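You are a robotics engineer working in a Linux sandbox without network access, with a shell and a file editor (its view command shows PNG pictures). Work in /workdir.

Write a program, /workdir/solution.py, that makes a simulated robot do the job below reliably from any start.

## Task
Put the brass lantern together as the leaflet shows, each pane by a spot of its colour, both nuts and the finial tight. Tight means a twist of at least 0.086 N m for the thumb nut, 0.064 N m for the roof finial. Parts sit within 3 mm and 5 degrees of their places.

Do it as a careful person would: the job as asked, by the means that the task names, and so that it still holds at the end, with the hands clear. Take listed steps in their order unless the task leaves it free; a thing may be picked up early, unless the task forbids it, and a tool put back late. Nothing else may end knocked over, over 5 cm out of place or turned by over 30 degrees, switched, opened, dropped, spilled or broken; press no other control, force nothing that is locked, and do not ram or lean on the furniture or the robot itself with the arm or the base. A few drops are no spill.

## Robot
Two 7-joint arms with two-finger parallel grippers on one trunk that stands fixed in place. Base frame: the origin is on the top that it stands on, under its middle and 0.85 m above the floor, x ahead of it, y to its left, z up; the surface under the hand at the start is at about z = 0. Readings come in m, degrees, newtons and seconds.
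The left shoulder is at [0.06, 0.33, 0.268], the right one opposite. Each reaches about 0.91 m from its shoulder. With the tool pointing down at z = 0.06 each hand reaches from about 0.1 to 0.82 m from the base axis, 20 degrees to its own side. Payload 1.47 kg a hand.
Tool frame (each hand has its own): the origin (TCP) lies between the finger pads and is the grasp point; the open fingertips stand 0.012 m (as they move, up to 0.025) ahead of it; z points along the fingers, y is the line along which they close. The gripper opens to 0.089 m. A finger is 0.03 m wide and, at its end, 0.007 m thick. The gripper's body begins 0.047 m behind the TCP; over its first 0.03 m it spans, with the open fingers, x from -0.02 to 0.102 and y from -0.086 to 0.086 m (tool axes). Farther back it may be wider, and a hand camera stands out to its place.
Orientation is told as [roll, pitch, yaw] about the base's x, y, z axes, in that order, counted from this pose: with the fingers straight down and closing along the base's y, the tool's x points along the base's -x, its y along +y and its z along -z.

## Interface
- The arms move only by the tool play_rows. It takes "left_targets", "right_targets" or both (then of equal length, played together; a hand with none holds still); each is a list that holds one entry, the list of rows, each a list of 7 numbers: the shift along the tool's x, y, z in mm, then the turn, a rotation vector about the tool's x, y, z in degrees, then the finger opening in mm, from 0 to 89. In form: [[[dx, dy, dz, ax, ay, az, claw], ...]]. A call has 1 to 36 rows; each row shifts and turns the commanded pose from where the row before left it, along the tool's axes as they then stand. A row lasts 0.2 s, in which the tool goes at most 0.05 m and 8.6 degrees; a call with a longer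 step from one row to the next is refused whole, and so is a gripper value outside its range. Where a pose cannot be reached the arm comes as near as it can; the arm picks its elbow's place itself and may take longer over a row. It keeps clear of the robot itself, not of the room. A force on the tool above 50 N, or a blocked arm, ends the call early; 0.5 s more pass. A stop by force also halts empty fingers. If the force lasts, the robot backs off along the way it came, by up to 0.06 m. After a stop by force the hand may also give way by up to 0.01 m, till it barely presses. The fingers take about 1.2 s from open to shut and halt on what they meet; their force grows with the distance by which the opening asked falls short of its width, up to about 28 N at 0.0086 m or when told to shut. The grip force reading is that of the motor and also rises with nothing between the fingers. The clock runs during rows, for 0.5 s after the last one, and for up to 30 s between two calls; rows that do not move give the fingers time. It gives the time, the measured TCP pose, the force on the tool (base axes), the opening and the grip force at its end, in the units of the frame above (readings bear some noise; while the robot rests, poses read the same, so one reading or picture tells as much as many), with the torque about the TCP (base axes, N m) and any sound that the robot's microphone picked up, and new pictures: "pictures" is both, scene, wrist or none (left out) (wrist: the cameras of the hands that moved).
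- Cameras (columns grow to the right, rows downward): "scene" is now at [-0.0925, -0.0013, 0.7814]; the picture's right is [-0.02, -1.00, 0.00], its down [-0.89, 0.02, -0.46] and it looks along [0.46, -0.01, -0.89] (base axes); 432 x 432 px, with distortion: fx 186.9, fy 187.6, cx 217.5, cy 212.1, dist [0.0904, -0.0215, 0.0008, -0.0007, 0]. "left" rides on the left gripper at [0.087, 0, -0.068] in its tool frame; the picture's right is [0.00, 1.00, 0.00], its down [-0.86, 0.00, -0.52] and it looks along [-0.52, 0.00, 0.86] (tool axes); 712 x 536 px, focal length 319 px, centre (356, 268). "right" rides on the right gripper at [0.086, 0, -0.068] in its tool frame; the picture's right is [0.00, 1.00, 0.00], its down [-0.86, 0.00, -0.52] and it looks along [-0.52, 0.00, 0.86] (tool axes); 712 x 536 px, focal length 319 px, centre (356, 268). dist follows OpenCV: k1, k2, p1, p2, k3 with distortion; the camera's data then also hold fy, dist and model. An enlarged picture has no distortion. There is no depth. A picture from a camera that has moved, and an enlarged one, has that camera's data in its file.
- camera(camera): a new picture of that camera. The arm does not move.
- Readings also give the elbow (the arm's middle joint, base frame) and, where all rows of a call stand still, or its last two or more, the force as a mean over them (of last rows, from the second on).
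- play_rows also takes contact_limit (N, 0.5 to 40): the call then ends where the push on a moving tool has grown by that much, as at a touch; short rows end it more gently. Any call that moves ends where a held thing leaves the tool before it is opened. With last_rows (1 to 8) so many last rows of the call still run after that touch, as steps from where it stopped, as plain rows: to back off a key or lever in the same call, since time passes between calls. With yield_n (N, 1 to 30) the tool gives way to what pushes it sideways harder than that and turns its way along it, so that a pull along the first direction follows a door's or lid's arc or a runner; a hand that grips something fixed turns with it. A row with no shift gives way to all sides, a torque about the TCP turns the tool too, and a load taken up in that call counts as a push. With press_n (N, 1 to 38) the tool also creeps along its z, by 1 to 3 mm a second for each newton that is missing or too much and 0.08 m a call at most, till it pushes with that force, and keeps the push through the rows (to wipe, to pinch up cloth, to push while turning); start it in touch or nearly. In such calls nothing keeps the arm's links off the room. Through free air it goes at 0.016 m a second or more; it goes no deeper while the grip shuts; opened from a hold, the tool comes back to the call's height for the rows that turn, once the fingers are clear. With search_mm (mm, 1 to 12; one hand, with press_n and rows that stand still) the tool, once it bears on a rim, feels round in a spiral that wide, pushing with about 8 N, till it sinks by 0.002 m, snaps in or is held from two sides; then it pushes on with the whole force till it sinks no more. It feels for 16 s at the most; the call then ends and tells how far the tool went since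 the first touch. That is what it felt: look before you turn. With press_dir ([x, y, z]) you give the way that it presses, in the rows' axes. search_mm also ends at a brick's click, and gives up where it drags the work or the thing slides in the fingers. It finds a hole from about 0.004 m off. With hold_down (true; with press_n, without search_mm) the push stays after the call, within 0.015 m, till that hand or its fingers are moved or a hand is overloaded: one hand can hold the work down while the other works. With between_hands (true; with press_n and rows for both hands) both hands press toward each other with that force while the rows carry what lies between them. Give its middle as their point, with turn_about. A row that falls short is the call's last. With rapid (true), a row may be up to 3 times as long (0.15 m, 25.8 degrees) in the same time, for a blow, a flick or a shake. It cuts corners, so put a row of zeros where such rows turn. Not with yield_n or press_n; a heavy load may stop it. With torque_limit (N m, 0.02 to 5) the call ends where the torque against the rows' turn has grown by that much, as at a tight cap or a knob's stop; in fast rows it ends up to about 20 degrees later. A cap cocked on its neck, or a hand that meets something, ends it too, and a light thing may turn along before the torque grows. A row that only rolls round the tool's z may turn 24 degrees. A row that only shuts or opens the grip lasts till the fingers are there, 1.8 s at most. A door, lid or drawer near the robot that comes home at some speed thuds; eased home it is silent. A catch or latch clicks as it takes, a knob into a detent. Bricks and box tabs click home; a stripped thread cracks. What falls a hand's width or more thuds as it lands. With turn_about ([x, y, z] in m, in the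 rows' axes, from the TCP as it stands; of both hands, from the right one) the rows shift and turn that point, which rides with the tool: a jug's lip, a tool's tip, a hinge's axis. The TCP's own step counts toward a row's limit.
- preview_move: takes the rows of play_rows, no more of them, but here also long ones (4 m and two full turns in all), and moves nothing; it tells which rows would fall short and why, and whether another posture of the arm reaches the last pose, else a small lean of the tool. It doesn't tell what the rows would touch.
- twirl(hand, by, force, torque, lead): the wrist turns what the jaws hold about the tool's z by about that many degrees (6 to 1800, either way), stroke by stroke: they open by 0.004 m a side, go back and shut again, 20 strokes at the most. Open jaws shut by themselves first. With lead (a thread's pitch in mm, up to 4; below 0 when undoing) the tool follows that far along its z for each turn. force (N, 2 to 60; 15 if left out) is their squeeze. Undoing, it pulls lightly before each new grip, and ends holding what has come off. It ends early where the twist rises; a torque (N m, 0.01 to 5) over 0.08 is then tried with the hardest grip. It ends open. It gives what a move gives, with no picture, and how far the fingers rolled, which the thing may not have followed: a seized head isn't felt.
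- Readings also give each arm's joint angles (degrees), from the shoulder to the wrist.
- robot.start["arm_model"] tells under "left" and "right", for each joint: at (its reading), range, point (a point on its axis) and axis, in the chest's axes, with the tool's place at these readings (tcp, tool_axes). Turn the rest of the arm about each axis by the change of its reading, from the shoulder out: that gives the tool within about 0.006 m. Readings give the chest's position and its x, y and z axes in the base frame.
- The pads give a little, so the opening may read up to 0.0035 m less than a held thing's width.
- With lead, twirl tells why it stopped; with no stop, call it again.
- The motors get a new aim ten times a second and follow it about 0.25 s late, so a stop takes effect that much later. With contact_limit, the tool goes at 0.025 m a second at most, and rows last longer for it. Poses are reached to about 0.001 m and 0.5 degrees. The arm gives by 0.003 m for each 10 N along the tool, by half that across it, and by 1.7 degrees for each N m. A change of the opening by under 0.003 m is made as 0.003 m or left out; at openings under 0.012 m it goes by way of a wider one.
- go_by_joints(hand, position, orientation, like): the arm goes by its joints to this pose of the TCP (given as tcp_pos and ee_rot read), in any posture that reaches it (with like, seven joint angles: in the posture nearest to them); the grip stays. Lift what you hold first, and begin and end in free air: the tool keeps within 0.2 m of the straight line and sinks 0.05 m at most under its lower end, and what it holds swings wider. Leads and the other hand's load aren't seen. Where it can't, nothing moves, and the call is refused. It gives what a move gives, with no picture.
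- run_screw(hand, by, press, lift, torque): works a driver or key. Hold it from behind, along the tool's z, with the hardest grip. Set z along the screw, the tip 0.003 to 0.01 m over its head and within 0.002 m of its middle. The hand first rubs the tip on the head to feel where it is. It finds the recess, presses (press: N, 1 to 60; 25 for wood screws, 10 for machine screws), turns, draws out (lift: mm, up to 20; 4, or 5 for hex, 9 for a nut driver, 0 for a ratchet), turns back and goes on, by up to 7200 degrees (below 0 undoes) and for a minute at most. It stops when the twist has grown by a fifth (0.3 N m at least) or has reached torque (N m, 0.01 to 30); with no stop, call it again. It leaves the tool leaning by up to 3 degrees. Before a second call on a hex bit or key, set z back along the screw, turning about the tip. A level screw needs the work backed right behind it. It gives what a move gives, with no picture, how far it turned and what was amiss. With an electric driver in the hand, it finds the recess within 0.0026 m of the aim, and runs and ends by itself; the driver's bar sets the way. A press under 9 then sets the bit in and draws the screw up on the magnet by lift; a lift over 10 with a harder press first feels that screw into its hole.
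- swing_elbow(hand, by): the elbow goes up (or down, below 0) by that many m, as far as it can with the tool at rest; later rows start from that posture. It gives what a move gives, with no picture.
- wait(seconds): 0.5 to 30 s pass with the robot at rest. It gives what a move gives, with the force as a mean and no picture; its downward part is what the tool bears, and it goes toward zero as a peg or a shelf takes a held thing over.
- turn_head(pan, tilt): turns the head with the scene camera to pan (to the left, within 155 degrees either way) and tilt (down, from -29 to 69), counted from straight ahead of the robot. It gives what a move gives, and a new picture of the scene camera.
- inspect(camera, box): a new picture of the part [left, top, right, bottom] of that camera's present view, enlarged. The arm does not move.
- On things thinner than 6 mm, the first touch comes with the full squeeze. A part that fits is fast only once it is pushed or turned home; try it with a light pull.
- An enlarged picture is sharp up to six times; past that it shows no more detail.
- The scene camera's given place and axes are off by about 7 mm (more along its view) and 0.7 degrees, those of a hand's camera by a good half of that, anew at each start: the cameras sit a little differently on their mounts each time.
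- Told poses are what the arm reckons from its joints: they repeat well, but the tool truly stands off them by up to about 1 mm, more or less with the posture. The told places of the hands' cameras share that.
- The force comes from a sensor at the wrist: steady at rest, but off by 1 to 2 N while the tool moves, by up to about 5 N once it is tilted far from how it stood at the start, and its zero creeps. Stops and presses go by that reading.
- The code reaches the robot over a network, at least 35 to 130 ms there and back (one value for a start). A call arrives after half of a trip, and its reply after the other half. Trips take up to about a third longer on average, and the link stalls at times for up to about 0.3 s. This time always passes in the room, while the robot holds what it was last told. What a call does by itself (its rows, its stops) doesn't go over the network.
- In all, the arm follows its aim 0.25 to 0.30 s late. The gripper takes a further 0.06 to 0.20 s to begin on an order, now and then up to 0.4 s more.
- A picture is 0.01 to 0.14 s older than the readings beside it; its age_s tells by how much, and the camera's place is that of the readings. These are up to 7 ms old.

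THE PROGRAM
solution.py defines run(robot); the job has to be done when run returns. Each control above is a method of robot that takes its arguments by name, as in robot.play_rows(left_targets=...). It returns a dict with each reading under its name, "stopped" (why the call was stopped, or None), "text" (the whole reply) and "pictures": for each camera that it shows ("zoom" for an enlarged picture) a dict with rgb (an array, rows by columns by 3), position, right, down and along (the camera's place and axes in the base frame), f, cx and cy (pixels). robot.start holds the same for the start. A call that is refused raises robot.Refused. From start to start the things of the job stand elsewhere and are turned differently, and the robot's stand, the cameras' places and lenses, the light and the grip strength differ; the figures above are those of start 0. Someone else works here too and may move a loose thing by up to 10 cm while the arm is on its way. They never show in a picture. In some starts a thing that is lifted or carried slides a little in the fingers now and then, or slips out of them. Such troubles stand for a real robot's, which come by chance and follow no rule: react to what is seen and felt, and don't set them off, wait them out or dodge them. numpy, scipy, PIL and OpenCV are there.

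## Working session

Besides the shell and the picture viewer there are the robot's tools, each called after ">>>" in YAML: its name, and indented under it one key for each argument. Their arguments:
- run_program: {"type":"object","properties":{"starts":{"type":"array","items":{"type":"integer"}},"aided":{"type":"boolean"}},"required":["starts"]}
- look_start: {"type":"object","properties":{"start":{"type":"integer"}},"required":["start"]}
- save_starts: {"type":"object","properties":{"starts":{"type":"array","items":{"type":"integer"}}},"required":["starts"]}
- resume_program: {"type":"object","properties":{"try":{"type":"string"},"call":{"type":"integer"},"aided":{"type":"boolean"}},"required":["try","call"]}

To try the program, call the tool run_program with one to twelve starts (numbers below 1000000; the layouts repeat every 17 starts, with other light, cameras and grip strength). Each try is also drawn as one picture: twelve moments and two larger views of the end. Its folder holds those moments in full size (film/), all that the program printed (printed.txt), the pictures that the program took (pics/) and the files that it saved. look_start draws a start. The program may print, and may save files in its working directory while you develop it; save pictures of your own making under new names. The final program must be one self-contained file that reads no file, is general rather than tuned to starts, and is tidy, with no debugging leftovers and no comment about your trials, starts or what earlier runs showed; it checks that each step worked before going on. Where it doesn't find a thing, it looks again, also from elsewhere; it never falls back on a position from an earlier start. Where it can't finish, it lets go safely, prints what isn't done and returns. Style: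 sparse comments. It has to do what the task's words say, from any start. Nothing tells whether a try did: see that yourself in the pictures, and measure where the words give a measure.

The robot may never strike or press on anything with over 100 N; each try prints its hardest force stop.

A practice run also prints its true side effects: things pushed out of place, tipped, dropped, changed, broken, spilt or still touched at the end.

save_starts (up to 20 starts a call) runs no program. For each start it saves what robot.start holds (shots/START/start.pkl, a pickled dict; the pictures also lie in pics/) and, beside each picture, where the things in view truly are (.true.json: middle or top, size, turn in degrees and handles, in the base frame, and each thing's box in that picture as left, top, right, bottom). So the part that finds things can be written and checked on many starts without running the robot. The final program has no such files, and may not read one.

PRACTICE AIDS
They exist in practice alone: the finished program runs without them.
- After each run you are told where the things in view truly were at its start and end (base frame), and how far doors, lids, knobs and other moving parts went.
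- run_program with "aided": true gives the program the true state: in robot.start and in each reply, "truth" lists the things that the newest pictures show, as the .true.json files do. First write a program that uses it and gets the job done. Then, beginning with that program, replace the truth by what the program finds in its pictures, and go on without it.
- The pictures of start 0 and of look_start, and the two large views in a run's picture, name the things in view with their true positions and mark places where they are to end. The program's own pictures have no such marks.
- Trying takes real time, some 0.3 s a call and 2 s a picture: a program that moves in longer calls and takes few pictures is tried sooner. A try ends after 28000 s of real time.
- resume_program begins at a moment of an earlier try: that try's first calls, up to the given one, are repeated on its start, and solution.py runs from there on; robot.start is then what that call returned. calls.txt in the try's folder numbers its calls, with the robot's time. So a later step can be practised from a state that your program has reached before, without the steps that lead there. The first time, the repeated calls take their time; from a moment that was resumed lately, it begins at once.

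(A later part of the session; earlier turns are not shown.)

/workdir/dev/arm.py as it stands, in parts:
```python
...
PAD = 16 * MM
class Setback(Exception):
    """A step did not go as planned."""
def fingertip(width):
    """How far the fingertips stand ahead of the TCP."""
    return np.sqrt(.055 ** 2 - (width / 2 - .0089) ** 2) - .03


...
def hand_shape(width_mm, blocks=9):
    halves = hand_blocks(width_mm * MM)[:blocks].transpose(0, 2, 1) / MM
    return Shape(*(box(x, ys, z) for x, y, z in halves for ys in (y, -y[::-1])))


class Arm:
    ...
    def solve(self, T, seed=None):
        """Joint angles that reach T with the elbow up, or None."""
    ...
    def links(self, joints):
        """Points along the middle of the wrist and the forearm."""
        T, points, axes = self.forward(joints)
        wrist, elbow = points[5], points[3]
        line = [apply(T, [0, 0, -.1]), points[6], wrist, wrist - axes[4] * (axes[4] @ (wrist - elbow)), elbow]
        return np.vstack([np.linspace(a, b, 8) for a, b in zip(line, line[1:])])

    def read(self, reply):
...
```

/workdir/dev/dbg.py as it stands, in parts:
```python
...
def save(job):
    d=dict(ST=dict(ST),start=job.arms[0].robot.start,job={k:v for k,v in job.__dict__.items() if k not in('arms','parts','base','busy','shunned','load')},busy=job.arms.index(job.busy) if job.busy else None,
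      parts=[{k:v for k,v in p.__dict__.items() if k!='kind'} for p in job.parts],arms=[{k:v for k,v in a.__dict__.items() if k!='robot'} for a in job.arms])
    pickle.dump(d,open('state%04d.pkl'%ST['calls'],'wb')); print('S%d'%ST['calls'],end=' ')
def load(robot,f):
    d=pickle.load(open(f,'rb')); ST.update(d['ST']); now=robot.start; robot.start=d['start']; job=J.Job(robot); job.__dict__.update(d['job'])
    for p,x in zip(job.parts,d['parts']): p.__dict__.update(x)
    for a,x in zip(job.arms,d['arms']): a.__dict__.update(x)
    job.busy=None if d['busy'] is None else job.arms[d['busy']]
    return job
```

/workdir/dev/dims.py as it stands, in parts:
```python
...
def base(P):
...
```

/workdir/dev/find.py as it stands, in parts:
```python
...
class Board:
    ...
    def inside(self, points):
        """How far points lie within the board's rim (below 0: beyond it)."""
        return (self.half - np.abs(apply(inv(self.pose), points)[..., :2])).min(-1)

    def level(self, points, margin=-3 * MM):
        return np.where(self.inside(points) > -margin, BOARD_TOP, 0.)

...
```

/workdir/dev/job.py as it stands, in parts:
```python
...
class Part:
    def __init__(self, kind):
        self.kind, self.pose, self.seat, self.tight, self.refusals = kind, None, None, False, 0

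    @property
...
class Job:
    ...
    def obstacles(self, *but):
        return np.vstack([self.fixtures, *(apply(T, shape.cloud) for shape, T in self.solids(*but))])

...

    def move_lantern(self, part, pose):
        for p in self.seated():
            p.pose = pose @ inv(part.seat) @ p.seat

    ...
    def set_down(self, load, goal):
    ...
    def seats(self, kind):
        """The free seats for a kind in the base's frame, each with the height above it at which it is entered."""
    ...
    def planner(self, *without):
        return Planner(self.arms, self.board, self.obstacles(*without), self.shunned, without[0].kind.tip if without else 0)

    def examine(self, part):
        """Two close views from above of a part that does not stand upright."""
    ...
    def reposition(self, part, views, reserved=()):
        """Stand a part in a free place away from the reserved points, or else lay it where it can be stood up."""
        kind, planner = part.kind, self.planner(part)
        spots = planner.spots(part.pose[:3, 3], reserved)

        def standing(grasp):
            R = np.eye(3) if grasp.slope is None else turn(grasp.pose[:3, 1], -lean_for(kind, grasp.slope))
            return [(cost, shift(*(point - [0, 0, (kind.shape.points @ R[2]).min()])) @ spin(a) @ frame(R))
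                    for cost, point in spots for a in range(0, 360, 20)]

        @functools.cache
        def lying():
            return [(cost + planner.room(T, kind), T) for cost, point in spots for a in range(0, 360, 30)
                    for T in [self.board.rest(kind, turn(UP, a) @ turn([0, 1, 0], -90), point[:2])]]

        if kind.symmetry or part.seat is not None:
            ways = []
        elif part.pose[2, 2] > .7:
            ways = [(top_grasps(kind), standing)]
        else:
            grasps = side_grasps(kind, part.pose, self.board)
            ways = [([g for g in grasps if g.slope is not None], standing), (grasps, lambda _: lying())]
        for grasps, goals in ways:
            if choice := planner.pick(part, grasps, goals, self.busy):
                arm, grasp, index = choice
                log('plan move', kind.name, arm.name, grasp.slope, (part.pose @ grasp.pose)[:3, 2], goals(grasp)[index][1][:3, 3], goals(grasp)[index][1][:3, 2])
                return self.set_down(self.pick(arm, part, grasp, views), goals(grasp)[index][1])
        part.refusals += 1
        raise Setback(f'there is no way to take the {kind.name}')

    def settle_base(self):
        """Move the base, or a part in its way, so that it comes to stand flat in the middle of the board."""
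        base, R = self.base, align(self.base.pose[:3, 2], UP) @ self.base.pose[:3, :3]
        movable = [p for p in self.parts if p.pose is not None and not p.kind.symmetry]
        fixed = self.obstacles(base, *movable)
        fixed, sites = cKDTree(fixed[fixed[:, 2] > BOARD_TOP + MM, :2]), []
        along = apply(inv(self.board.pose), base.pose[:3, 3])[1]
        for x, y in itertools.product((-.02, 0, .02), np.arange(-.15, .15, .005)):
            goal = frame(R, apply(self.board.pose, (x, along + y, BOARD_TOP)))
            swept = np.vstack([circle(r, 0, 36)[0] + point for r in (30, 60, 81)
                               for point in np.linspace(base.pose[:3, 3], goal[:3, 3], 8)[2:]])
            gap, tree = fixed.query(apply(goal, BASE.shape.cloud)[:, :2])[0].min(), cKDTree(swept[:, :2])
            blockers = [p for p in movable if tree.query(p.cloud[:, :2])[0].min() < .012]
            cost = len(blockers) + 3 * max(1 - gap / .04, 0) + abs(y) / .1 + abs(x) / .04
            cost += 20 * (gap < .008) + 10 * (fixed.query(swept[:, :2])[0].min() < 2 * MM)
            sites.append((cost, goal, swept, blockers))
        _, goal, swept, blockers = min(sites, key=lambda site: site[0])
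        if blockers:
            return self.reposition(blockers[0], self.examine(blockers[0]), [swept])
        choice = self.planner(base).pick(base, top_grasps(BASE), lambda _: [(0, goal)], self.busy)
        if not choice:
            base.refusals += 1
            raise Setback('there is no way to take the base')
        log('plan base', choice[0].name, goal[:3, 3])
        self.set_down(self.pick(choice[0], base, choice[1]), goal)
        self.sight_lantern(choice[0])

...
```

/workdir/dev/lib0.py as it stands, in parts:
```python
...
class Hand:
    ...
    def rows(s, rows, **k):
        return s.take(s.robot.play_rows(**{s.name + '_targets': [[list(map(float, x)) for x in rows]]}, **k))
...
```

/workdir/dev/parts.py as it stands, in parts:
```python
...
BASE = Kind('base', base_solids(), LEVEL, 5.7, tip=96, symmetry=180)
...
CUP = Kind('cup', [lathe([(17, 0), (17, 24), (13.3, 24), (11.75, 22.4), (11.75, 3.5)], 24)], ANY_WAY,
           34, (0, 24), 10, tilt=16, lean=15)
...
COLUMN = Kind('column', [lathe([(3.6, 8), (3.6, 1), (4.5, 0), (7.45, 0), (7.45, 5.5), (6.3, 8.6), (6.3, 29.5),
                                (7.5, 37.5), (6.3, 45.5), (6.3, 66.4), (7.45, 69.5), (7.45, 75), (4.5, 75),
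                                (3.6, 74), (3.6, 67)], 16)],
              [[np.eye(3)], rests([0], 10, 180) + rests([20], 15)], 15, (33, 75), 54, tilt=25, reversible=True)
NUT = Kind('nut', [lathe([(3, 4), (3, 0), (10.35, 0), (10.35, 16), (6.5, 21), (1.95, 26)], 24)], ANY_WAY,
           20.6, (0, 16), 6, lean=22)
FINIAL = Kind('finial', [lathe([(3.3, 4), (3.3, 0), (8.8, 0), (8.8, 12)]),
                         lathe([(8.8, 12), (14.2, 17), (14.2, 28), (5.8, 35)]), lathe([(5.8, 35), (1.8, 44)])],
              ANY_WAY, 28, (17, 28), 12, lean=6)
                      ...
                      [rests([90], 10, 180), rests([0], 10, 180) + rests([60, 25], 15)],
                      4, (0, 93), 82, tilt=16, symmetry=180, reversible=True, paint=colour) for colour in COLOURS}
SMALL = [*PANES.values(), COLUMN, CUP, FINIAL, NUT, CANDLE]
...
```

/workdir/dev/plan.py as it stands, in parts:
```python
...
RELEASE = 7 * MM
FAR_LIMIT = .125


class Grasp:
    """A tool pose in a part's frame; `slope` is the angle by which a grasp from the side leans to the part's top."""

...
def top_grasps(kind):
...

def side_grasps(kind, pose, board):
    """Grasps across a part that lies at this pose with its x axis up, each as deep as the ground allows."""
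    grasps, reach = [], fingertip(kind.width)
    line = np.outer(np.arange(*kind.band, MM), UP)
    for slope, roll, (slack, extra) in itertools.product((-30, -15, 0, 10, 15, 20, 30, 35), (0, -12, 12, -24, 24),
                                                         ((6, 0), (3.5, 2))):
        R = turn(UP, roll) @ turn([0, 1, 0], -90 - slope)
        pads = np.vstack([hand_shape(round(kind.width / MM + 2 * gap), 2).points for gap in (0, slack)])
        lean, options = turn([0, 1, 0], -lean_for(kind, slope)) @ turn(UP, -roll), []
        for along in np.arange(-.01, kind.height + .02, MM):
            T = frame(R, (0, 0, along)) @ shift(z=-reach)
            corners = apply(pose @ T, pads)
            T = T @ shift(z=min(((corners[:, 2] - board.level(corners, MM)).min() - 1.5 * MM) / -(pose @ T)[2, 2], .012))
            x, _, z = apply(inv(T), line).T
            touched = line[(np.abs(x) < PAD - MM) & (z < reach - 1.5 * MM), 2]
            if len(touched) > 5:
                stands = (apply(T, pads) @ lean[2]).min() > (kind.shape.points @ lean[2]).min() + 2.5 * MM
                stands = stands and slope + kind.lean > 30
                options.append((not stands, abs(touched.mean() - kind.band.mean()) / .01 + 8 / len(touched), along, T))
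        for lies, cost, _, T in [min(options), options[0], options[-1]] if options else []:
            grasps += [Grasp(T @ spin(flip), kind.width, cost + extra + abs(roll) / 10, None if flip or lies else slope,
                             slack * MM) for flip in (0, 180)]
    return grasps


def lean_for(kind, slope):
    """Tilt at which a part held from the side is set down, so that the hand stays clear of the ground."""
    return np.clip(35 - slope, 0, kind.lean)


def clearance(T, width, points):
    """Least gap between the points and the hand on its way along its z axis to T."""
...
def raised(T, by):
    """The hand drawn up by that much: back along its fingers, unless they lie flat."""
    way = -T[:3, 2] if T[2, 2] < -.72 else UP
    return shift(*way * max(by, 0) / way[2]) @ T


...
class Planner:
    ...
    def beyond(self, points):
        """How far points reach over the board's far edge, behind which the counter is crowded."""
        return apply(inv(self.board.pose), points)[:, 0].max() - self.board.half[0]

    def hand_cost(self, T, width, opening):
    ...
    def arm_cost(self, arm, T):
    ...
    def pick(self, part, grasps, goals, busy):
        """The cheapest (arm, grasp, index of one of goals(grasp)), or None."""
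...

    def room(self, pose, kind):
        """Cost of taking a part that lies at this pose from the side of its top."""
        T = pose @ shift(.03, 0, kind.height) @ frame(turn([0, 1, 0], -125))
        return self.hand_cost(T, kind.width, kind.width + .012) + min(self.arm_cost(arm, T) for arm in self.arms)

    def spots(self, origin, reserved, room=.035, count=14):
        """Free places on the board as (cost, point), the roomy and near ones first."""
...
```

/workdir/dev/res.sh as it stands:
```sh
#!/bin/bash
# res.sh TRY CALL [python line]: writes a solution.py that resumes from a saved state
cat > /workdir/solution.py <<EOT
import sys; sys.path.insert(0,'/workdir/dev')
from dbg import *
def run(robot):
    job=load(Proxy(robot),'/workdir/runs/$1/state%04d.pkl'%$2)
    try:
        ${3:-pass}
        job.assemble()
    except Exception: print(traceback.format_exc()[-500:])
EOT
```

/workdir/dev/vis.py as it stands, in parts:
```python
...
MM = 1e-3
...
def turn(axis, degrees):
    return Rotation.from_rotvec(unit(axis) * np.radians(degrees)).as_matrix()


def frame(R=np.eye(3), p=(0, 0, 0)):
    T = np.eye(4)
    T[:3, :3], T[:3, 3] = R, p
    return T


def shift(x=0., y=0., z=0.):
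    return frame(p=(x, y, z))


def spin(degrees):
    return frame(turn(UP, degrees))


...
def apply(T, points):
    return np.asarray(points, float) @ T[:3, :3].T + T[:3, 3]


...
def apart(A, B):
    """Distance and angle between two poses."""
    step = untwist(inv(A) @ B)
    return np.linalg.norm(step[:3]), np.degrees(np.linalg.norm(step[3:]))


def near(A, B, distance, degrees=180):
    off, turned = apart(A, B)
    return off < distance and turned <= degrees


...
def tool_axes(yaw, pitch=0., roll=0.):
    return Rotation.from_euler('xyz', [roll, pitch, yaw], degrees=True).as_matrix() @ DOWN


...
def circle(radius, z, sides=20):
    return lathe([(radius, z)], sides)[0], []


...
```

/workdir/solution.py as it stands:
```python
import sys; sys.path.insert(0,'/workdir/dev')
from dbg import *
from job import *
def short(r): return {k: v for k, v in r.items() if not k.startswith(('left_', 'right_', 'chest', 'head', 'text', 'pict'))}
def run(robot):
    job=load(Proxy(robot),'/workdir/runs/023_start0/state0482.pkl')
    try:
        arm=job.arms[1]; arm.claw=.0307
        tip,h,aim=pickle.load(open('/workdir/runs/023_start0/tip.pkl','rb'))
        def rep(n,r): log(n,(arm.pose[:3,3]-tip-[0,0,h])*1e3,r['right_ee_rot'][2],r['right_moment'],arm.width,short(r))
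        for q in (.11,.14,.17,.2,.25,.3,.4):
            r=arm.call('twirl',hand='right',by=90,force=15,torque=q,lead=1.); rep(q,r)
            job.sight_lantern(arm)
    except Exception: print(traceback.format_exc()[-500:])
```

```bash
cd /workdir/dev; python - <<'E'
s=open('plan.py').read()
i=s.index('def side_grasps'); j=s.index('def lean_for')
s=s[:i]+'''def deepest(T, pose, pads, board):
    """A grasp pushed on along the fingers as far as the ground allows."""
    corners = apply(pose @ T, pads)
    return T @ shift(z=min(((corners[:, 2] - board.level(corners, MM)).min() - 1.5 * MM) / -(pose @ T)[2, 2], .012))


def side_grasps(kind, pose, board):
    """Grasps across a part that lies or leans at this pose with its x axis up."""
    grasps, reach = [], fingertip(kind.width)
    line = np.outer(np.arange(*kind.band, MM), UP)
    for slope, roll, (slack, extra) in itertools.product(SLOPES, ROLLS, SLACKS):
        R = turn(UP, roll) @ turn([0, 1, 0], -90 - slope)
        if (pose[:3, :3] @ R)[2, 2] > -.72:
            continue
        pads = np.vstack([hand_shape(round(kind.width / MM + 2 * gap), 2).points for gap in (0, slack)])
        lean, options = turn([0, 1, 0], -lean_for(kind, slope)) @ turn(UP, -roll), []
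        for along in np.arange(-.01, kind.height + .02, MM):
            T = deepest(frame(R, (0, 0, along)) @ shift(z=-reach), pose, pads, board)
            x, _, z = apply(inv(T), line).T
            touched = line[(np.abs(x) < PAD - MM) & (z < reach - 1.5 * MM), 2]
            if len(touched) > 5:
                stands = (apply(T, pads) @ lean[2]).min() > (kind.shape.points @ lean[2]).min() + 2.5 * MM
                stands = stands and slope + kind.lean > 30
                options.append((not stands, abs(touched.mean() - kind.band.mean()) / .01 + 8 / len(touched), along, T))
        for lies, cost, _, T in [min(options), options[0], options[-1]] if options else []:
            grasps += [Grasp(T @ spin(flip), kind.width, cost + extra + abs(roll) / 10,
                             None if lies or flip and slope < 50 else slope, slack * MM) for flip in (0, 180)]
    return grasps


def end_grasps(kind, pose, board):
    """Grasps from end to end of a lying part, for places that leave no room beside it."""
    grasps, reach = [], fingertip(kind.height)
    for roll, aside, (slack, extra) in itertools.product(ROLLS, (0, -10, 10), SLACKS) if kind is not CANDLE else ():
        pads = np.vstack([hand_shape(round(kind.height / MM + 2 * gap), 2).points for gap in (0, slack)])
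        T = frame(turn(UP, roll) @ turn([0, 1, 0], -90), kind.middle) @ spin(90) @ shift(aside * MM, 0, -reach)
        T = deepest(T, pose, pads, board)
        if inv(T)[2, 3] < reach - 3 * MM:
            grasps += [Grasp(T @ spin(flip), kind.height, 2 + extra + (abs(roll) + abs(aside)) / 10, None, slack * MM)
                       for flip in (0, 180)]
    return grasps


'''+s[j:]
s=s.replace("FAR_LIMIT = .125\n","FAR_LIMIT = .125\nSLOPES = -30, -15, 0, 10, 15, 20, 30, 35, 45, 55, 70\nROLLS = 0, -12, 12, -24, 24, -35, 35\nSLACKS = (6, 0), (3.5, 2)\n")
s=s.replace('''    def room(self, pose, kind):
        """Cost of taking a part that lies at this pose from the side of its top."""
        T = pose @ shift(.03, 0, kind.height) @ frame(turn([0, 1, 0], -125))
        return self.hand_cost(T, kind.width, kind.width + .012) + min(self.arm_cost(arm, T) for arm in self.arms)
''','''    def access(self, T, width):
        """Cost of taking a part with the hand at T."""
        return self.hand_cost(T, width, width + .012) + min(self.arm_cost(arm, T) for arm in self.arms)
''')
open('plan.py','w').write(s)
s=open('job.py').read()
s=s.replace("""        spots = planner.spots(part.pose[:3, 3], reserved)

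""","""        spots = [(cost + min(planner.access(frame(tool_axes(a), point + .03 * UP), kind.width) for a in range(0, 360, 90)),
                  point) for cost, point in planner.spots(part.pose[:3, 3], reserved)]

""")
s=s.replace("""            return [(cost + planner.room(T, kind), T) for cost, point in spots for a in range(0, 360, 30)
""","""            hand = shift(.03, 0, kind.height) @ frame(turn([0, 1, 0], -125))
            return [(cost + planner.access(T @ hand, kind.width), T) for cost, point in spots for a in range(0, 360, 30)
""")
s=s.replace("""        if kind.symmetry or part.seat is not None:
            ways = []
        elif part.pose[2, 2] > .7:
            ways = [(top_grasps(kind), standing)]
        else:
            grasps = side_grasps(kind, part.pose, self.board)
            ways = [([g for g in grasps if g.slope is not None], standing), (grasps, lambda _: lying())]
""","""        if kind.symmetry or part.seat is not None:
            ways = []
        elif part.pose[2, 2] > .98:
            ways = [(top_grasps(kind), standing)]
        else:
            grasps = side_grasps(kind, part.pose, self.board)
            ways = [([g for g in grasps if g.slope is not None], standing),
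                    (grasps + end_grasps(kind, part.pose, self.board), lambda _: lying())]
""")
s=s.replace("""        self.kind, self.pose, self.seat, self.tight, self.refusals = kind, None, None, False, 0
""","""        self.kind, self.pose, self.seat, self.tight, self.rank = kind, None, None, False, 0
""")
s=s.replace("""                return self.set_down(self.pick(arm, part, grasp, views), goals(grasp)[index][1])
        part.refusals += 1
""","""                part.rank -= .1
                return self.set_down(self.pick(arm, part, grasp, views), goals(grasp)[index][1])
        part.rank += 1
""").replace("refusals","rank")
open('job.py','w').write(s)
s=open('dbg.py').read()
s=s.replace("    for p,x in zip(job.parts,d['parts']): p.__dict__.update(x)","    for p,x in zip(job.parts,d['parts']): p.__dict__.update(x)")
open('dbg.py','w').write(s)
E
cat > t_why.py <<'E'
from dbg import *
from job import *
def why(job,part,gs,without=()):
    pl=job.planner(part,*without)
    for g in gs:
        T=part.pose@g.pose
        corners = np.vstack([apply(T, hand_shape(round(w / MM)).points) for w in (g.width, g.opening)])
        o=[]
        for a in job.arms:
            low=a.solve(T); high=None if low is None else a.solve(raised(T,pl.height-T[2,3]),low)
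            o.append('nolow' if low is None else 'nohigh' if high is None else '%.1f idle %.3f'%(pl.arm_cost(a,T),pl.idle[a].query(np.vstack([a.links(low),a.links(high)]))[0].min()))
        print(g.slope,T[:3,2].round(2),T[:3,0].round(1),'gr %.1f obs %.1f trunk %.1f far %.3f'%(1e3*(corners[:, 2] - pl.board.level(corners, 0)).min(),1e3*clearance(T,g.opening,pl.obstacles),1e3*clearance(T,g.opening,pl.trunk),pl.beyond(corners)),o)
class Fake:
    Refused=Exception; start=None
if __name__=='__main__':
    job=load(Fake(),'states/state0001.pkl'); panes=[p for p in job.parts if p.kind in PANES.values()]
    part=min(panes,key=lambda p:p.pose[0,3]+p.pose[1,3]); print(part.pose[:3,3],part.pose[:3,2])
    part.kind.tilt=25
    why(job,part,[g for g in top_grasps(part.kind) if g.opening<.012],panes)
E
python t_why.py;  export OMP_NUM_THREADS=1; (timeout 560 python t_plan.py 0 2 3 4  > /tmp/o1 2>&1 & timeout 560 python t_plan.py 5 11 15 > /tmp/o2 2>&1; wait); cat /tmp/o1 /tmp/o2 | sed 's/column:[lr]\/[0-9]* //g'
```

```text
[ 0.1844 -0.2948  0.012 ] [ 0.0294 -0.0067  0.9995]
None [-0.03  0.01 -1.  ] [-0. -1. -0.] gr 81.1 obs 71.5 trunk 71.7 far -0.149 ['inf idle 0.135', 'nolow']
None [-0.03 -0.17 -0.99] [-0.  -1.   0.2] gr 81.2 obs 71.5 trunk 76.0 far -0.149 ['inf idle 0.143', 'nolow']
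None [-0.02  0.18 -0.98] [-0.  -1.  -0.2] gr 81.1 obs 71.5 trunk 68.8 far -0.149 ['nohigh', 'nolow']
None [-0.04 -0.27 -0.96] [-0.  -1.   0.3] gr 81.3 obs 71.4 trunk 79.0 far -0.149 ['inf idle 0.148', 'nolow']
None [-0.02  0.28 -0.96] [-0.  -1.  -0.3] gr 81.1 obs 71.4 trunk 67.9 far -0.149 ['nolow', 'nolow']
None [-0.04 -0.42 -0.91] [-0.  -0.9  0.4] gr 81.3 obs 71.2 trunk 84.3 far -0.149 ['inf idle 0.158', '3.2 idle 0.505']
None [-0.01  0.43 -0.9 ] [-0.  -0.9 -0.4] gr 81.1 obs 71.2 trunk 67.6 far -0.150 ['nolow', 'nolow']
None [-0.03  0.01 -1.  ] [0. 1. 0.] gr 81.1 obs 71.5 trunk 71.7 far -0.149 ['inf idle 0.135', 'nolow']
None [-0.02  0.18 -0.98] [0.  1.  0.2] gr 81.1 obs 71.5 trunk 68.8 far -0.149 ['nohigh', 'nolow']
None [-0.03 -0.17 -0.99] [ 0.   1.  -0.2] gr 81.2 obs 71.5 trunk 76.0 far -0.149 ['inf idle 0.143', 'nolow']
None [-0.02  0.28 -0.96] [0.  1.  0.3] gr 81.1 obs 71.4 trunk 67.9 far -0.149 ['nolow', 'nolow']
None [-0.04 -0.27 -0.96] [ 0.   1.  -0.3] gr 81.3 obs 71.4 trunk 79.0 far -0.149 ['inf idle 0.148', 'nolow']
None [-0.01  0.43 -0.9 ] [0.  0.9 0.4] gr 81.1 obs 71.2 trunk 67.6 far -0.150 ['nolow', 'nolow']
None [-0.04 -0.42 -0.91] [ 0.   0.9 -0.4] gr 81.3 obs 71.2 trunk 84.3 far -0.149 ['inf idle 0.158', '3.2 idle 0.505']
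0 53s red pane:l/10 MOVE(nut r None z-0.94->209,173 lie) MOVE(nut r 15 z-0.97->220,169 up) nut:r MOVE(nut r 10 z-0.99->323,-290 up) nut:r MOVE(finial r 30 z-0.81->323,-290 up) finial:r 
2 69s red pane:l/10 MOVE(nut r 10 z-0.99->223,181 up) nut:r MOVE(nut r 10 z-0.97->322,-299 up) nut:r MOVE(finial r None z-0.82->292,-321 lie) MOVE(finial r 30 z-0.87->322,-289 up) finial:r 
3 73s MOVE(cup r 35 z-0.92->203,179 up) MOVE(candle l 30 z-0.88->343,389 up) MOVE(nut r 10 z-0.97->323,-241 up) nut:r MOVE(nut r 10 z-0.99->323,-241 up) nut:r MOVE(finial r 30 z-0.85->333,-231 up) finial:r 
setback: there is no way to take the cup
setback: there is no way to take the cup
setback: there is no way to take the cup
setback: there is no way to take the cup
4 11s  ['cup', 'candle', 'column', 'column', 'column', 'column', 'column', 'column', 'crown', 'red pane', 'green pane', 'blue pane', 'blue pane', 'green pane', 'red pane', 'roof', 'nut', 'nut', 'finial']
setback: there is no way to take the nut
setback: there is no way to take the nut
setback: there is no way to take the nut
setback: there is no way to take the nut
5 49s red pane:l/10 MOVE(nut r None z-0.98->230,192 lie) MOVE(nut r 15 z-0.97->223,191 up) nut:r ['nut', 'finial']
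11 82s MOVE(cup r None z-1.00->223,121 up) BASE(r 293,6) red pane:l/10 MOVE(nut r None z-0.95->333,-266 lie) MOVE(nut r 15 z-0.97->333,-299 up) nut:r MOVE(nut r 10 z-0.99->343,-269 up) nut:r MOVE(finial r None z-0.91->212,162 lie) MOVE(finial l 35 z-0.82->223,161 up) finial:r 
15 80s MOVE(cup r None z-0.99->214,172 up) candle:l/10 MOVE(nut r 20 z-0.95->323,-238 up) nut:r MOVE(nut r None z-1.00->323,-251 lie) MOVE(nut r 15 z-0.97->323,-248 up) nut:r MOVE(finial r 30 z-0.83->323,-238 up) finial:r 
```

```bash
cd /workdir/dev; sed -i 's/4, (0, 93), 82, tilt=16, symmetry=180/4, (0, 93), 82, tilt=25, symmetry=180/' parts.py; cat > t_dbg.py <<'E'
from t_why import *
def summary(job,part,gs,without=()):
    pl=job.planner(part,*without); rows=[]
    for g in gs:
        T=part.pose@g.pose
        corners = np.vstack([apply(T, hand_shape(round(w / MM)).points) for w in (g.width, g.opening)])
        gr,ob,tr,far=1e3*(corners[:, 2] - pl.board.level(corners, 0)).min(),1e3*clearance(T,g.opening,pl.obstacles),1e3*clearance(T,g.opening,pl.trunk)-60,pl.beyond(corners)
        rows.append((int(gr<.5)+int(ob<1.5)+int(tr<1.5)+int(far>FAR_LIMIT),g,gr,ob,tr,far))
    n=0
    for bad,g,gr,ob,tr,far in sorted(rows,key=lambda r:r[0])[:60]:
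        T=part.pose@g.pose; o=[]
        for a in job.arms:
            low=a.solve(T); high=None if low is None else a.solve(raised(T,pl.height-T[2,3]),low)
            o.append('nolow' if low is None else 'nohigh' if high is None else '%.1f idle %.3f bey %.3f'%(pl.arm_cost(a,T),pl.idle[a].query(np.vstack([a.links(low),a.links(high)]))[0].min(),pl.beyond(np.vstack([a.links(low),a.links(high)]))))
        if n<12 and (not bad or any(x[0].isdigit() for x in o)): n+=1; print(g.slope,round(g.width*1e3),T[:3,2].round(2),T[:3,0].round(1),'gr %.1f obs %.1f trunk %.1f far %.3f'%(gr,ob,tr,far),o)
if __name__=='__main__':
  job=load(Fake(),'states/state0004.pkl'); part=[p for p in job.parts if p.kind is CUP][0]
  print(part.pose[:3,3],part.pose[:3,2])
  summary(job,part,side_grasps(CUP,part.pose,job.board)+top_grasps(CUP))
  print('without columns'); summary(job,part,side_grasps(CUP,part.pose,job.board)+top_grasps(CUP),[p for p in job.parts if p.kind is COLUMN])
  job=load(Fake(),'states/state0005.pkl')
  for p in job.parts:
    if p.kind not in (NUT,FINIAL,BASE): p.seat=job.seats(p.kind)[0][0]; p.pose=job.base.pose@p.seat
  part=[p for p in job.parts if p.kind is NUT][1]; print(apply(part.pose,NUT.middle),part.pose[:3,2],job.board.inside(apply(part.pose,NUT.middle)))
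  gs=side_grasps(NUT,part.pose,job.board)+end_grasps(NUT,part.pose,job.board); print(len(gs)); summary(job,part,gs)
E
python t_dbg.py
```

```text
[0.1645 0.2669 0.0071] [-0.4902 -0.0051  0.8716]
None 34 [-0.22  0.29 -0.93] [ 0.9 -0.3 -0.3] gr 14.0 obs 4.8 trunk 24.3 far -0.128 ['nolow', 'inf idle 0.170 bey -0.192']
None 34 [-0.22  0.29 -0.93] [ 0.9 -0.3 -0.3] gr 14.2 obs 4.8 trunk 24.3 far -0.128 ['nolow', 'inf idle 0.170 bey -0.192']
None 34 [-0.16  0.4  -0.9 ] [ 0.9 -0.4 -0.3] gr 11.7 obs 2.7 trunk 29.2 far -0.138 ['nolow', 'inf idle 0.177 bey -0.210']
None 34 [-0.16  0.4  -0.9 ] [ 0.9 -0.4 -0.3] gr 11.8 obs 2.7 trunk 29.2 far -0.138 ['nolow', 'inf idle 0.177 bey -0.210']
55 34 [-0.09  0.12 -0.99] [ 1.  -0.2 -0.1] gr 17.2 obs 7.0 trunk 3.0 far -0.139 ['nolow', 'inf idle 0.137 bey -0.234']
55 34 [-0.09  0.12 -0.99] [ 1.  -0.2 -0.1] gr 17.2 obs 7.0 trunk 3.0 far -0.139 ['nolow', 'inf idle 0.137 bey -0.234']
55 34 [-0.06  0.23 -0.97] [ 0.9 -0.3 -0.1] gr 3.8 obs 5.7 trunk 10.3 far -0.140 ['nolow', 'inf idle 0.151 bey -0.239']
55 34 [-0.06  0.23 -0.97] [ 0.9 -0.3 -0.1] gr 12.1 obs 12.2 trunk 7.0 far -0.144 ['nolow', 'inf idle 0.146 bey -0.244']
55 34 [-0.06  0.23 -0.97] [ 0.9 -0.3 -0.1] gr 3.8 obs 5.7 trunk 10.3 far -0.140 ['nolow', 'inf idle 0.151 bey -0.239']
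55 34 [-0.06  0.23 -0.97] [ 0.9 -0.3 -0.1] gr 12.1 obs 12.2 trunk 7.0 far -0.144 ['nolow', 'inf idle 0.146 bey -0.244']
55 34 [-0.01  0.33 -0.94] [ 0.9 -0.5 -0.2] gr 5.0 obs 1.9 trunk 14.0 far -0.150 ['nolow', 'inf idle 0.158 bey -0.255']
55 34 [-0.01  0.33 -0.94] [ 0.9 -0.5 -0.2] gr 11.9 obs 9.9 trunk 10.8 far -0.154 ['nolow', 'inf idle 0.154 bey -0.259']
without columns
20 34 [-0.64  0.19 -0.75] [-0.8  0.1  0.7] gr 14.0 obs 1.9 trunk 13.5 far -0.090 ['3.6 idle 0.600 bey -0.023', '2.0 idle 0.211 bey -0.015']
20 34 [-0.64  0.19 -0.75] [-0.8  0.1  0.7] gr 14.0 obs 1.9 trunk 13.5 far -0.090 ['3.6 idle 0.600 bey -0.023', '2.0 idle 0.211 bey -0.015']
None 34 [-0.63 -0.2  -0.75] [ 0.8  0.1 -0.7] gr 3.7 obs 8.2 trunk 16.1 far -0.090 ['2.7 idle 0.649 bey -0.029', 'nohigh']
None 34 [-0.63 -0.2  -0.75] [ 0.8  0.1 -0.7] gr 3.7 obs 8.0 trunk 17.5 far -0.090 ['2.7 idle 0.649 bey -0.029', 'nohigh']
None 34 [-0.51 -0.01 -0.86] [ 0.9  0.  -0.5] gr 12.4 obs 6.0 trunk 30.0 far -0.094 ['3.0 idle 0.626 bey -0.076', '3.3 idle 0.197 bey -0.059']
None 34 [-0.51 -0.01 -0.86] [ 0.9  0.  -0.5] gr 19.1 obs 13.5 trunk 17.7 far -0.107 ['3.5 idle 0.622 bey -0.093', 'inf idle 0.183 bey -0.076']
None 34 [-0.51 -0.01 -0.86] [ 0.9  0.  -0.5] gr 13.0 obs 6.5 trunk 31.0 far -0.094 ['3.0 idle 0.626 bey -0.076', '3.3 idle 0.197 bey -0.059']
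None 34 [-0.51 -0.01 -0.86] [ 0.9  0.  -0.5] gr 19.1 obs 13.5 trunk 18.6 far -0.107 ['3.5 idle 0.622 bey -0.093', 'inf idle 0.183 bey -0.076']
None 34 [-0.5   0.17 -0.85] [ 0.9 -0.1 -0.5] gr 8.7 obs 3.8 trunk 28.0 far -0.100 ['2.9 idle 0.595 bey -0.087', '3.1 idle 0.199 bey -0.085']
None 34 [-0.5   0.17 -0.85] [ 0.9 -0.1 -0.5] gr 16.7 obs 10.7 trunk 21.8 far -0.106 ['3.1 idle 0.593 bey -0.098', '4.0 idle 0.191 bey -0.095']
None 34 [-0.5   0.17 -0.85] [ 0.9 -0.1 -0.5] gr 8.7 obs 3.8 trunk 28.3 far -0.100 ['2.9 idle 0.595 bey -0.087', '3.1 idle 0.199 bey -0.085']
None 34 [-0.5   0.17 -0.85] [ 0.9 -0.1 -0.5] gr 16.7 obs 10.7 trunk 22.1 far -0.106 ['3.1 idle 0.593 bey -0.098', '4.0 idle 0.191 bey -0.095']
[ 0.4228 -0.1342  0.0112] [ 0.1903 -0.98    0.058 ] -0.010765269322890833
10
None 26 [ 0.57  0.06 -0.82] [-0.8 -0.2 -0.6] gr 2.4 obs 0.0 trunk 58.5 far 0.039 ['1.7 idle 0.214 bey -0.050', 'nolow']
None 26 [ 0.57  0.06 -0.82] [0.8 0.2 0.6] gr 2.4 obs 0.0 trunk 58.5 far 0.065 ['1.7 idle 0.214 bey -0.050', 'nolow']
```

```bash
cd /workdir/dev; python - <<'E'
s=open('plan.py').read()
s=s.replace("""    for roll, aside, (slack, extra) in itertools.product(ROLLS, (0, -10, 10), SLACKS) if kind is not CANDLE else ():
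""","""    for roll, aside, skew, (slack, extra) in itertools.product(ROLLS[:5], (0, -8, 8, -13, 13), (0, -10, 10), SLACKS):
""").replace("kind.middle) @ spin(90) @ shift(aside * MM, 0, -reach)","kind.middle) @ spin(90 + skew) @ shift(aside * MM, 0, -reach)")
s=s.replace("""        if inv(T)[2, 3] < reach - 3 * MM:
            grasps += [Grasp(T @ spin(flip), kind.height, 2 + extra + (abs(roll) + abs(aside)) / 10, None, slack * MM)
                       for flip in (0, 180)]
""","""        if kind is not CANDLE and apply(inv(T), kind.middle)[2] < reach - 3 * MM:
            cost = 2 + extra + (abs(roll) + abs(aside) + abs(skew)) / 10
            grasps += [Grasp(T @ spin(flip), kind.height, cost, None, slack * MM) for flip in (0, 180)]
""")
open('plan.py','w').write(s)
s=open('job.py').read()
s=s.replace("""        part.rank += 1
        raise Setback(f'there is no way to take the {kind.name}')
""","""        neighbours = [p for p in self.movable() if p.kind is not kind and near(p.pose, part.pose, .13)]
        if neighbours and not reserved:
            nearest = min(neighbours, key=lambda p: apart(p.pose, part.pose)[0])
            return self.reposition(nearest, self.examine(nearest), [circle(r, 0)[0] + part.pose[:3, 3] for r in (50, 100)])
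        part.rank += 1
        raise Setback(f'there is no way to take the {kind.name}')
""")
s=s.replace("""        movable = [p for p in self.parts if p.pose is not None and not p.kind.symmetry]
        fixed = self.obstacles(base, *movable)
""","""        fixed = self.obstacles(base, *self.movable())
""").replace("blockers = [p for p in movable if","blockers = [p for p in self.movable() if")
s=s.replace("""    def move_lantern(""","""    def movable(self):
        return [p for p in self.parts if p.pose is not None and p.seat is None and not p.kind.symmetry]

    def move_lantern(""")
open('job.py','w').write(s)
E
export OMP_NUM_THREADS=1; (timeout 560 python t_plan.py 4 1 > /tmp/o1 2>&1 & timeout 560 python t_plan.py 5 > /tmp/o2 2>&1; wait); cat /tmp/o1 /tmp/o2
```

```text
4 109s MOVE(column l None z-0.96->222,120 up) MOVE(column l None z-0.90->341,341 up) MOVE(cup r 30 z-0.82->363,-229 up) candle:r/10 column:r/10 column:l/16 column:l/25 red pane:l/10 MOVE(nut r None z-1.00->210,144 lie) MOVE(nut r 15 z-0.97->221,180 up) nut:r MOVE(nut r 10 z-0.97->323,-289 up) nut:r MOVE(finial r 35 z-0.79->323,-299 up) finial:r 
1 51s BASE(r 283,-91) candle:r/10 column:r/10 column:r/16 green pane:r/16 blue pane:r/16 red pane:r/25 MOVE(nut r 10 z-1.00->216,49 up) nut:r MOVE(nut r 20 z-0.96->216,49 up) nut:r 
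5 91s column:r/10 column:l/16 column:l/25 column:l/25 column:l/25 red pane:l/10 MOVE(nut r None z-0.98->230,192 lie) MOVE(nut r 15 z-0.97->223,191 up) nut:r MOVE(nut r None z-1.00->212,175 lie) MOVE(nut r 15 z-0.97->223,171 up) nut:r MOVE(finial r 30 z-0.83->333,-279 up) finial:r 
```

```bash
cd /workdir/dev
sed -i "s/if k not in('arms','parts','base','busy','shunned','load')/if k not in('arms','parts','base','busy','shunned','load','lookouts')/" dbg.py; bash res.sh 021_start0 457
```

```text
(no output)
```

>>> resume_program:
  try: "021_start0"
  call: 457

```text
start 0: the program ran to its end; ended at 1650 s after 200 calls; force stops 0; side effects: none; picture: runs/026_start0/film.png
truly, at the start (base frame, m): lantern base middle [0.292, 0.015, 0.075], turned -90.0 degrees; candle cup middle [0.212, 0.14, 0.024], turned -90.0 degrees; short candle middle [0.362, 0.338, 0.037], turned 38.0 degrees; lantern column middle [0.207, 0.345, 0.05], turned -90.0 degrees; lantern column middle [0.207, 0.3, 0.05], turned -90.0 degrees; lantern column middle [0.207, 0.255, 0.05], turned -90.0 degrees; lantern column middle [0.257, 0.345, 0.05], turned -90.0 degrees; lantern column middle [0.257, 0.3, 0.05], turned -90.0 degrees; lantern column middle [0.257, 0.255, 0.05], turned -90.0 degrees; slotted crown middle [0.332, 0.19, 0.024], turned -90.0 degrees; red pane middle [0.198, -0.195, 0.059], turned -90.0 degrees; green pane middle [0.238, -0.12, 0.059], turned -90.0 degrees; blue pane middle [0.278, -0.195, 0.059], turned -90.0 degrees; red pane middle [0.278, -0.12, 0.059], turned -90.0 degrees; green pane middle [0.238, -0.195, 0.059], turned -90.0 degrees; blue pane middle [0.198, -0.12, 0.059], turned -90.0 degrees
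truly, at the end (base frame, m): lantern base middle [0.292, 0.013, 0.075], turned -91.0 degrees; lantern column middle [0.293, 0.08, 0.065], turned -136.0 degrees; lantern column middle [0.235, 0.047, 0.065], turned -113.0 degrees; lantern column middle [0.35, 0.046, 0.065], turned -176.0 degrees; lantern column middle [0.234, -0.018, 0.065], turned -27.0 degrees; slotted crown middle [0.292, 0.013, 0.107], turned 89.0 degrees; green pane middle [0.263, -0.037, 0.075], turned -31.0 degrees; red pane middle [0.234, 0.013, 0.075], turned -91.0 degrees; lantern roof middle [0.291, 0.013, 0.148], turned 89.0 degrees; thumb nut middle [0.293, 0.079, 0.138], turned 96.0 degrees; thumb nut middle [0.291, -0.053, 0.138], turned 53.0 degrees; roof finial middle [0.291, 0.013, 0.198], turned -135.0 degrees; lantern board middle [0.292, 0.015, 0.013], turned -90.0 degrees; lantern leaflet middle [0.511, 0.538, 0.133], turned -90.0 degrees; quern stone middle [0.6, 0.208, 0.165], turned to 0.0 degrees (shut 0.0, open 360.0); dough ball middle [0.321, 0.799, 0.017]
truly, parts that move: olive pitter plunger slides from 0 (shut) to 44 (open) mm: -0 at the start, -0 to -0 on the way, -0 at the end; nut cracker lever turns from 0 (shut) to 115 (open) degrees: 115 at the start, 115 to 115 on the way, 115 at the end; orange press lever turns from 0 (shut) to 115 (open) degrees: 115 at the start, 115 to 115 on the way, 115 at the end; quern stone turns from 0 (shut) to 360 (open) degrees: 0 at the start, 0 to 0 on the way, 0 at the end
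nk and bears again, or is held from two sides; the commanded pose is now the measured one [0.0001 0 0] 
590/1383 hold finial [-0.3 0.6 -2.2 0.5 0.3 0.0] 0.4017 0.0289 [0.9 1.0 0.0] #95
592/1384 lantern roof [0.2900 0.0138 0.1115] d [-0.4 0.0 0.2 0.1 0.0 -0.5] 0.5535 #96
593/1384 stud [0.1357 -0.0031 0.0070] 0.5637 #97
595/1387 lowered False [1.2 0.1 -3.4 0.2 0.3 -0.2] 
596/1393   stop play_rows stopped in row 5 (right hand): it sank and bears again, or is held from two sides; the commanded pose is now the measured one 
596/1393 search [1.2 0.2 -3.4 0.5 0.0 -0.2] stopped in row 5 (right hand): it sank and bears again, or is held from two sides; the commanded pose is now the measured one [0 -0.0001 -0.0001] 
602/1398 hold finial [-0.4 0.5 -2.1 0.7 0.3 0.1] 0.4101 0.0289 [0.8000 0.8000 -0.1000] #98
604/1399 lantern roof [0.2901 0.0139 0.1115] d [0.2 -0.1 -0.0 -0.0 -0.0 0.1] 0.55 #99
605/1399 stud [0.1653 -0.0114 0.0055] 0.54 #100
607/1402 lowered False [0.9 0.4 -3.3 0.3 0.1 0.1] 
608/1408   stop play_rows stopped in row 5 (right hand): it sank and bears again, or is held from two sides; the commanded pose is now the measured one 
608/1408 search [0.7 0.5 -3.3 0.5 0.2 -0.6] stopped in row 5 (right hand): it sank and bears again, or is held from two sides; the commanded pose is now the measured one [-0.0001 -0.0001 0] 
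setback: the finial does not go onto its thread
614/1420 hold finial [0.4 0.6 -1.4 0.5 0.2 0.1] 0.4536 0.0289 [0.7000 0.6000 0.0000] #101
616/1423 lowered False [-0.2 0.1 -0.6 0.1 -0.1 0.0] 
630/1453 search [] 
S630 630/1453 plan seat finial right 54.22 -179.8 tilt 0.0001146 
635/1465 sight finial [0.3218 -0.2942 0.0347] d [0.0004 0.0013 0.0002] tilt 0.5166 0.5731 0.9669 #102
638/1471 grip finial 0.0285 [-0.5 0.3 -0.5 -0.1 -0.2 -0.2] 
644/1478 hold finial [0.3 0.2 -0.3 0.0 0.4 -0.1] 0.4184 0.0285 [0.8000 0.8000 0.2000] #103
646/1479 lantern roof [0.2900 0.0130 0.1115] d [-1.0 0.1 -0.0 0.0 0.0 -0.6] 0.5476 #104
647/1479 stud [0.1776 -0.1769 0.0071] 0.5747 #105
649/1482 lowered False [1.2 -0.6 -3.0 -0.1 0.1 0.1] 
652/1548 twirl [0.2906 0.0133 0.2182] 0.0425 {'stopped': None, 't': 1547.8, 'fingers rolled': 900.0, 'strokes': 7} 
653/1610 twirl [0.2907 0.0133 0.2158] 0.0425 {'stopped': None, 't': 1610.3, 'fingers rolled': 900.0, 'strokes': 7} 
654/1648 twirl [0.2906 0.0134 0.2138] 0.0437 {'stopped': 'the twist at the wrist rose to the torque asked for', 't': 1647.5, 'fingers rolled': 347.0, 'strokes': 5} 
657/1650 tight [0.3 0.5 1.7] 0.4598 #106
S657
```

```bash
cd /workdir; cut -c1-250 runs/026_start0/printed.txt
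```

```text
457/840 plan seat nut right -30 -74.37 tilt 0.0001146 
463/859 sight nut [0.3540 -0.2730 0.0251] d [0.0025 0.0005 0.0001] tilt 0.07352 0.7101 0.9174 #73
466/864 grip nut 0.0207 [0.1 0.1 0.2 0.1 0.0 -0.2] 
472/873 hold nut [-0.5 -0.0 -0.1 -0.2 0.2 -0.0] 0.5789 0.0207 [0.2000 0.6000 0.0000] #74
474/874 lantern roof [0.2898 0.0139 0.1118] d [0.0 1.2 -0.4 -0.0 -0.1 -0.1] 0.6017 #75
475/874 stud [1.1 1.9 0.0] 0.5018 #76
477/877 lowered False [-0.6 0.0 -3.5 0.1 0.0 0.2] 
478/883   stop play_rows stopped in row 5 (right hand): it sank and bears again, or is held from two sides; the commanded pose is now the measured one 
478/883 search [-1.2 -0.2 1.8 -0.2 0.4 -0.5] stopped in row 5 (right hand): it sank and bears again, or is held from two sides; the commanded pose is now the measured one [0 -0.0005 -0.0003] 
481/937 twirl [0.2917 -0.0510 0.1601] 0.0307 {'stopped': None, 't': 937.4, 'fingers rolled': 900.0, 'strokes': 6} 
482/998 twirl [0.2917 -0.0512 0.1571] 0.0307 {'stopped': None, 't': 997.8, 'fingers rolled': 900.0, 'strokes': 6} 
483/1034 twirl [0.2920 -0.0519 0.1564] 0.0307 {'stopped': 'the twist at the wrist rose to the torque asked for', 't': 1034.2, 'fingers rolled': 387.0, 'strokes': 4} 
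486/1036 tight [-0.6 0.1 1.0] 0.4241 #77
S486 489/1040 sight nut [0.2607 -0.3054 0.0230] d [-0.0008 -0.0019 0.0010] tilt 86.75 0.7369 0.9627 #78
491/1046 sight nut [0.2610 -0.3055 0.0228] d [0.0003 -0.0000 -0.0002] tilt 87.23 0.7284 0.9105 #79
491/1046 plan move nut right 15 [-0.1113 0.1803 -0.9773] [0.3215 -0.2935 0.0155] [0.0594 -0.3368 0.9397] 
497/1064 sight nut [0.2609 -0.3055 0.0227] d [-0.0001 -0.0001 -0.0001] tilt 87.19 0.7062 0.7014 #80
500/1070 grip nut 0.0204 [-0.4 0.3 0.9 0.2 -0.2 -0.1] 
506/1084 hold nut [-0.2 0.7 -1.1 -0.1 0.2 -0.0] 0.5333 0.0204 [0.9 1.2 0.2] #81
508/1087 lowered False [-1.2 -0.3 -0.2 -0.0 0.0 0.1] 
S510 510/1090 plan seat nut right 55 105.5 tilt 0.0001146 
516/1102 sight nut [0.3228 -0.2930 0.0251] d [0.0013 0.0005 0.0001] tilt 0.2564 0.7059 0.9263 #82
519/1108 grip nut 0.0207 [0.2 0.2 0.7 0.2 -0.1 0.2] 
525/1118 hold nut [-0.3 0.8 -0.8 -0.5 -0.0 -0.1] 0.507 0.0207 [0.6 1.1 -0.3] #83
527/1119 lantern roof [0.2904 0.0148 0.1114] d [0.9 -0.6 -0.4 -0.2 -0.0 0.1] 0.5897 #84
528/1119 stud [1.6 -1.0 0.0] 0.5856 #85
530/1122 lowered False [-1.1 -0.0 1.0 -0.2 0.1 -0.1] 
533/1185 twirl [0.2918 0.0808 0.1605] 0.0307 {'stopped': None, 't': 1184.7, 'fingers rolled': 900.0, 'strokes': 6} 
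534/1244 twirl [0.2922 0.0808 0.1581] 0.0307 {'stopped': None, 't': 1244.3, 'fingers rolled': 900.0, 'strokes': 6} 
535/1288 twirl [0.2919 0.0812 0.1561] 0.0307 {'stopped': 'the twist at the wrist rose to the torque asked for', 't': 1287.9, 'fingers rolled': 373.0, 'strokes': 5} 
538/1290 tight [0.3590 0.0452 0.6911] 0.6404 #86
S538 541/1294 sight finial [0.1433 -0.2401 0.0144] d [0.0005 -0.0009 -0.0019] tilt 90.57 0.7377 0.9241 #87
543/1296 sight finial [0.1432 -0.2401 0.0147] d [-0.0001 0.0000 0.0003] tilt 90.09 0.7151 0.9018 #88
543/1296 plan move finial right 30 [-0.5168 0.1289 -0.8464] [0.3215 -0.2935 0.0128] [-0.0030 -0.0871 0.9962] 
550/1318 sight finial [0.1435 -0.2399 0.0150] d [0.0004 0.0002 0.0004] tilt 89.87 0.6986 0.7833 #89
553/1324 grip finial 0.0289 [-0.3 0.5 -2.9 -0.1 0.4 0.2] 
559/1339 hold finial [1.2 0.9 0.9 0.8 -0.6 0.2] 0.5323 0.0289 [1.1 1.0 0.3] #90
561/1342 lowered False [1.2 0.2 -1.7 0.1 0.0 -0.4] 
S563 563/1344 plan seat finial right 58 -179.4 tilt 0.0001146 
569/1357 sight finial [0.3214 -0.2955 0.0345] d [-0.0001 -0.0020 0.0005] tilt 0.3592 0.5818 0.9664 #91
572/1362 grip finial 0.0289 [0.6 -0.2 0.9 -0.2 -0.0 -0.0] 
578/1369 hold finial [-0.6 0.5 -1.8 0.3 -0.1 0.0] 0.4074 0.0289 [0.8 1.1 0.2] #92
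580/1370 lantern roof [0.2901 0.0142 0.1113] d [-0.6 0.4 -0.1 0.0 0.1 -0.1] 0.5207 #93
581/1370 stud [0.0360 0.0122 0.0094] 0.5265 #94
583/1373 lowered False [1.1 0.0 -3.2 -0.0 0.1 0.2] 
584/1379   stop play_rows stopped in row 5 (right hand): it sank and bears again, or is held from two sides; the commanded pose is now the measured one 
584/1379 search [1.2 0.0 -3.2 0.1 -0.2 -0.3] stopped in row 5 (right hand): it sank and bears again, or is held from two sides; the commanded pose is now the measured one [0.0001 0 0] 
590/1383 hold finial [-0.3 0.6 -2.2 0.5 0.3 0.0] 0.4017 0.0289 [0.9 1.0 0.0] #95
592/1384 lantern roof [0.2900 0.0138 0.1115] d [-0.4 0.0 0.2 0.1 0.0 -0.5] 0.5535 #96
593/1384 stud [0.1357 -0.0031 0.0070] 0.5637 #97
595/1387 lowered False [1.2 0.1 -3.4 0.2 0.3 -0.2] 
596/1393   stop play_rows stopped in row 5 (right hand): it sank and bears again, or is held from two sides; the commanded pose is now the measured one 
596/1393 search [1.2 0.2 -3.4 0.5 0.0 -0.2] stopped in row 5 (right hand): it sank and bears again, or is held from two sides; the commanded pose is now the measured one [0 -0.0001 -0.0001] 
602/1398 hold finial [-0.4 0.5 -2.1 0.7 0.3 0.1] 0.4101 0.0289 [0.8000 0.8000 -0.1000] #98
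604/1399 lantern roof [0.2901 0.0139 0.1115] d [0.2 -0.1 -0.0 -0.0 -0.0 0.1] 0.55 #99
605/1399 stud [0.1653 -0.0114 0.0055] 0.54 #100
607/1402 lowered False [0.9 0.4 -3.3 0.3 0.1 0.1] 
608/1408   stop play_rows stopped in row 5 (right hand): it sank and bears again, or is held from two sides; the commanded pose is now the measured one 
608/1408 search [0.7 0.5 -3.3 0.5 0.2 -0.6] stopped in row 5 (right hand): it sank and bears again, or is held from two sides; the commanded pose is now the measured one [-0.0001 -0.0001 0] 
setback: the finial does not go onto its thread
614/1420 hold finial [0.4 0.6 -1.4 0.5 0.2 0.1] 0.4536 0.0289 [0.7000 0.6000 0.0000] #101
616/1423 lowered False [-0.2 0.1 -0.6 0.1 -0.1 0.0] 
630/1453 search [] 
S630 630/1453 plan seat finial right 54.22 -179.8 tilt 0.0001146 
635/1465 sight finial [0.3218 -0.2942 0.0347] d [0.0004 0.0013 0.0002] tilt 0.5166 0.5731 0.9669 #102
638/1471 grip finial 0.0285 [-0.5 0.3 -0.5 -0.1 -0.2 -0.2] 
644/1478 hold finial [0.3 0.2 -0.3 0.0 0.4 -0.1] 0.4184 0.0285 [0.8000 0.8000 0.2000] #103
646/1479 lantern roof [0.2900 0.0130 0.1115] d [-1.0 0.1 -0.0 0.0 0.0 -0.6] 0.5476 #104
647/1479 stud [0.1776 -0.1769 0.0071] 0.5747 #105
649/1482 lowered False [1.2 -0.6 -3.0 -0.1 0.1 0.1] 
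652/1548 twirl [0.2906 0.0133 0.2182] 0.0425 {'stopped': None, 't': 1547.8, 'fingers rolled': 900.0, 'strokes': 7} 
653/1610 twirl [0.2907 0.0133 0.2158] 0.0425 {'stopped': None, 't': 1610.3, 'fingers rolled': 900.0, 'strokes': 7} 
654/1648 twirl [0.2906 0.0134 0.2138] 0.0437 {'stopped': 'the twist at the wrist rose to the torque asked for', 't': 1647.5, 'fingers rolled': 347.0, 'strokes': 5} 
657/1650 tight [0.3 0.5 1.7] 0.4598 #106
S657 
```

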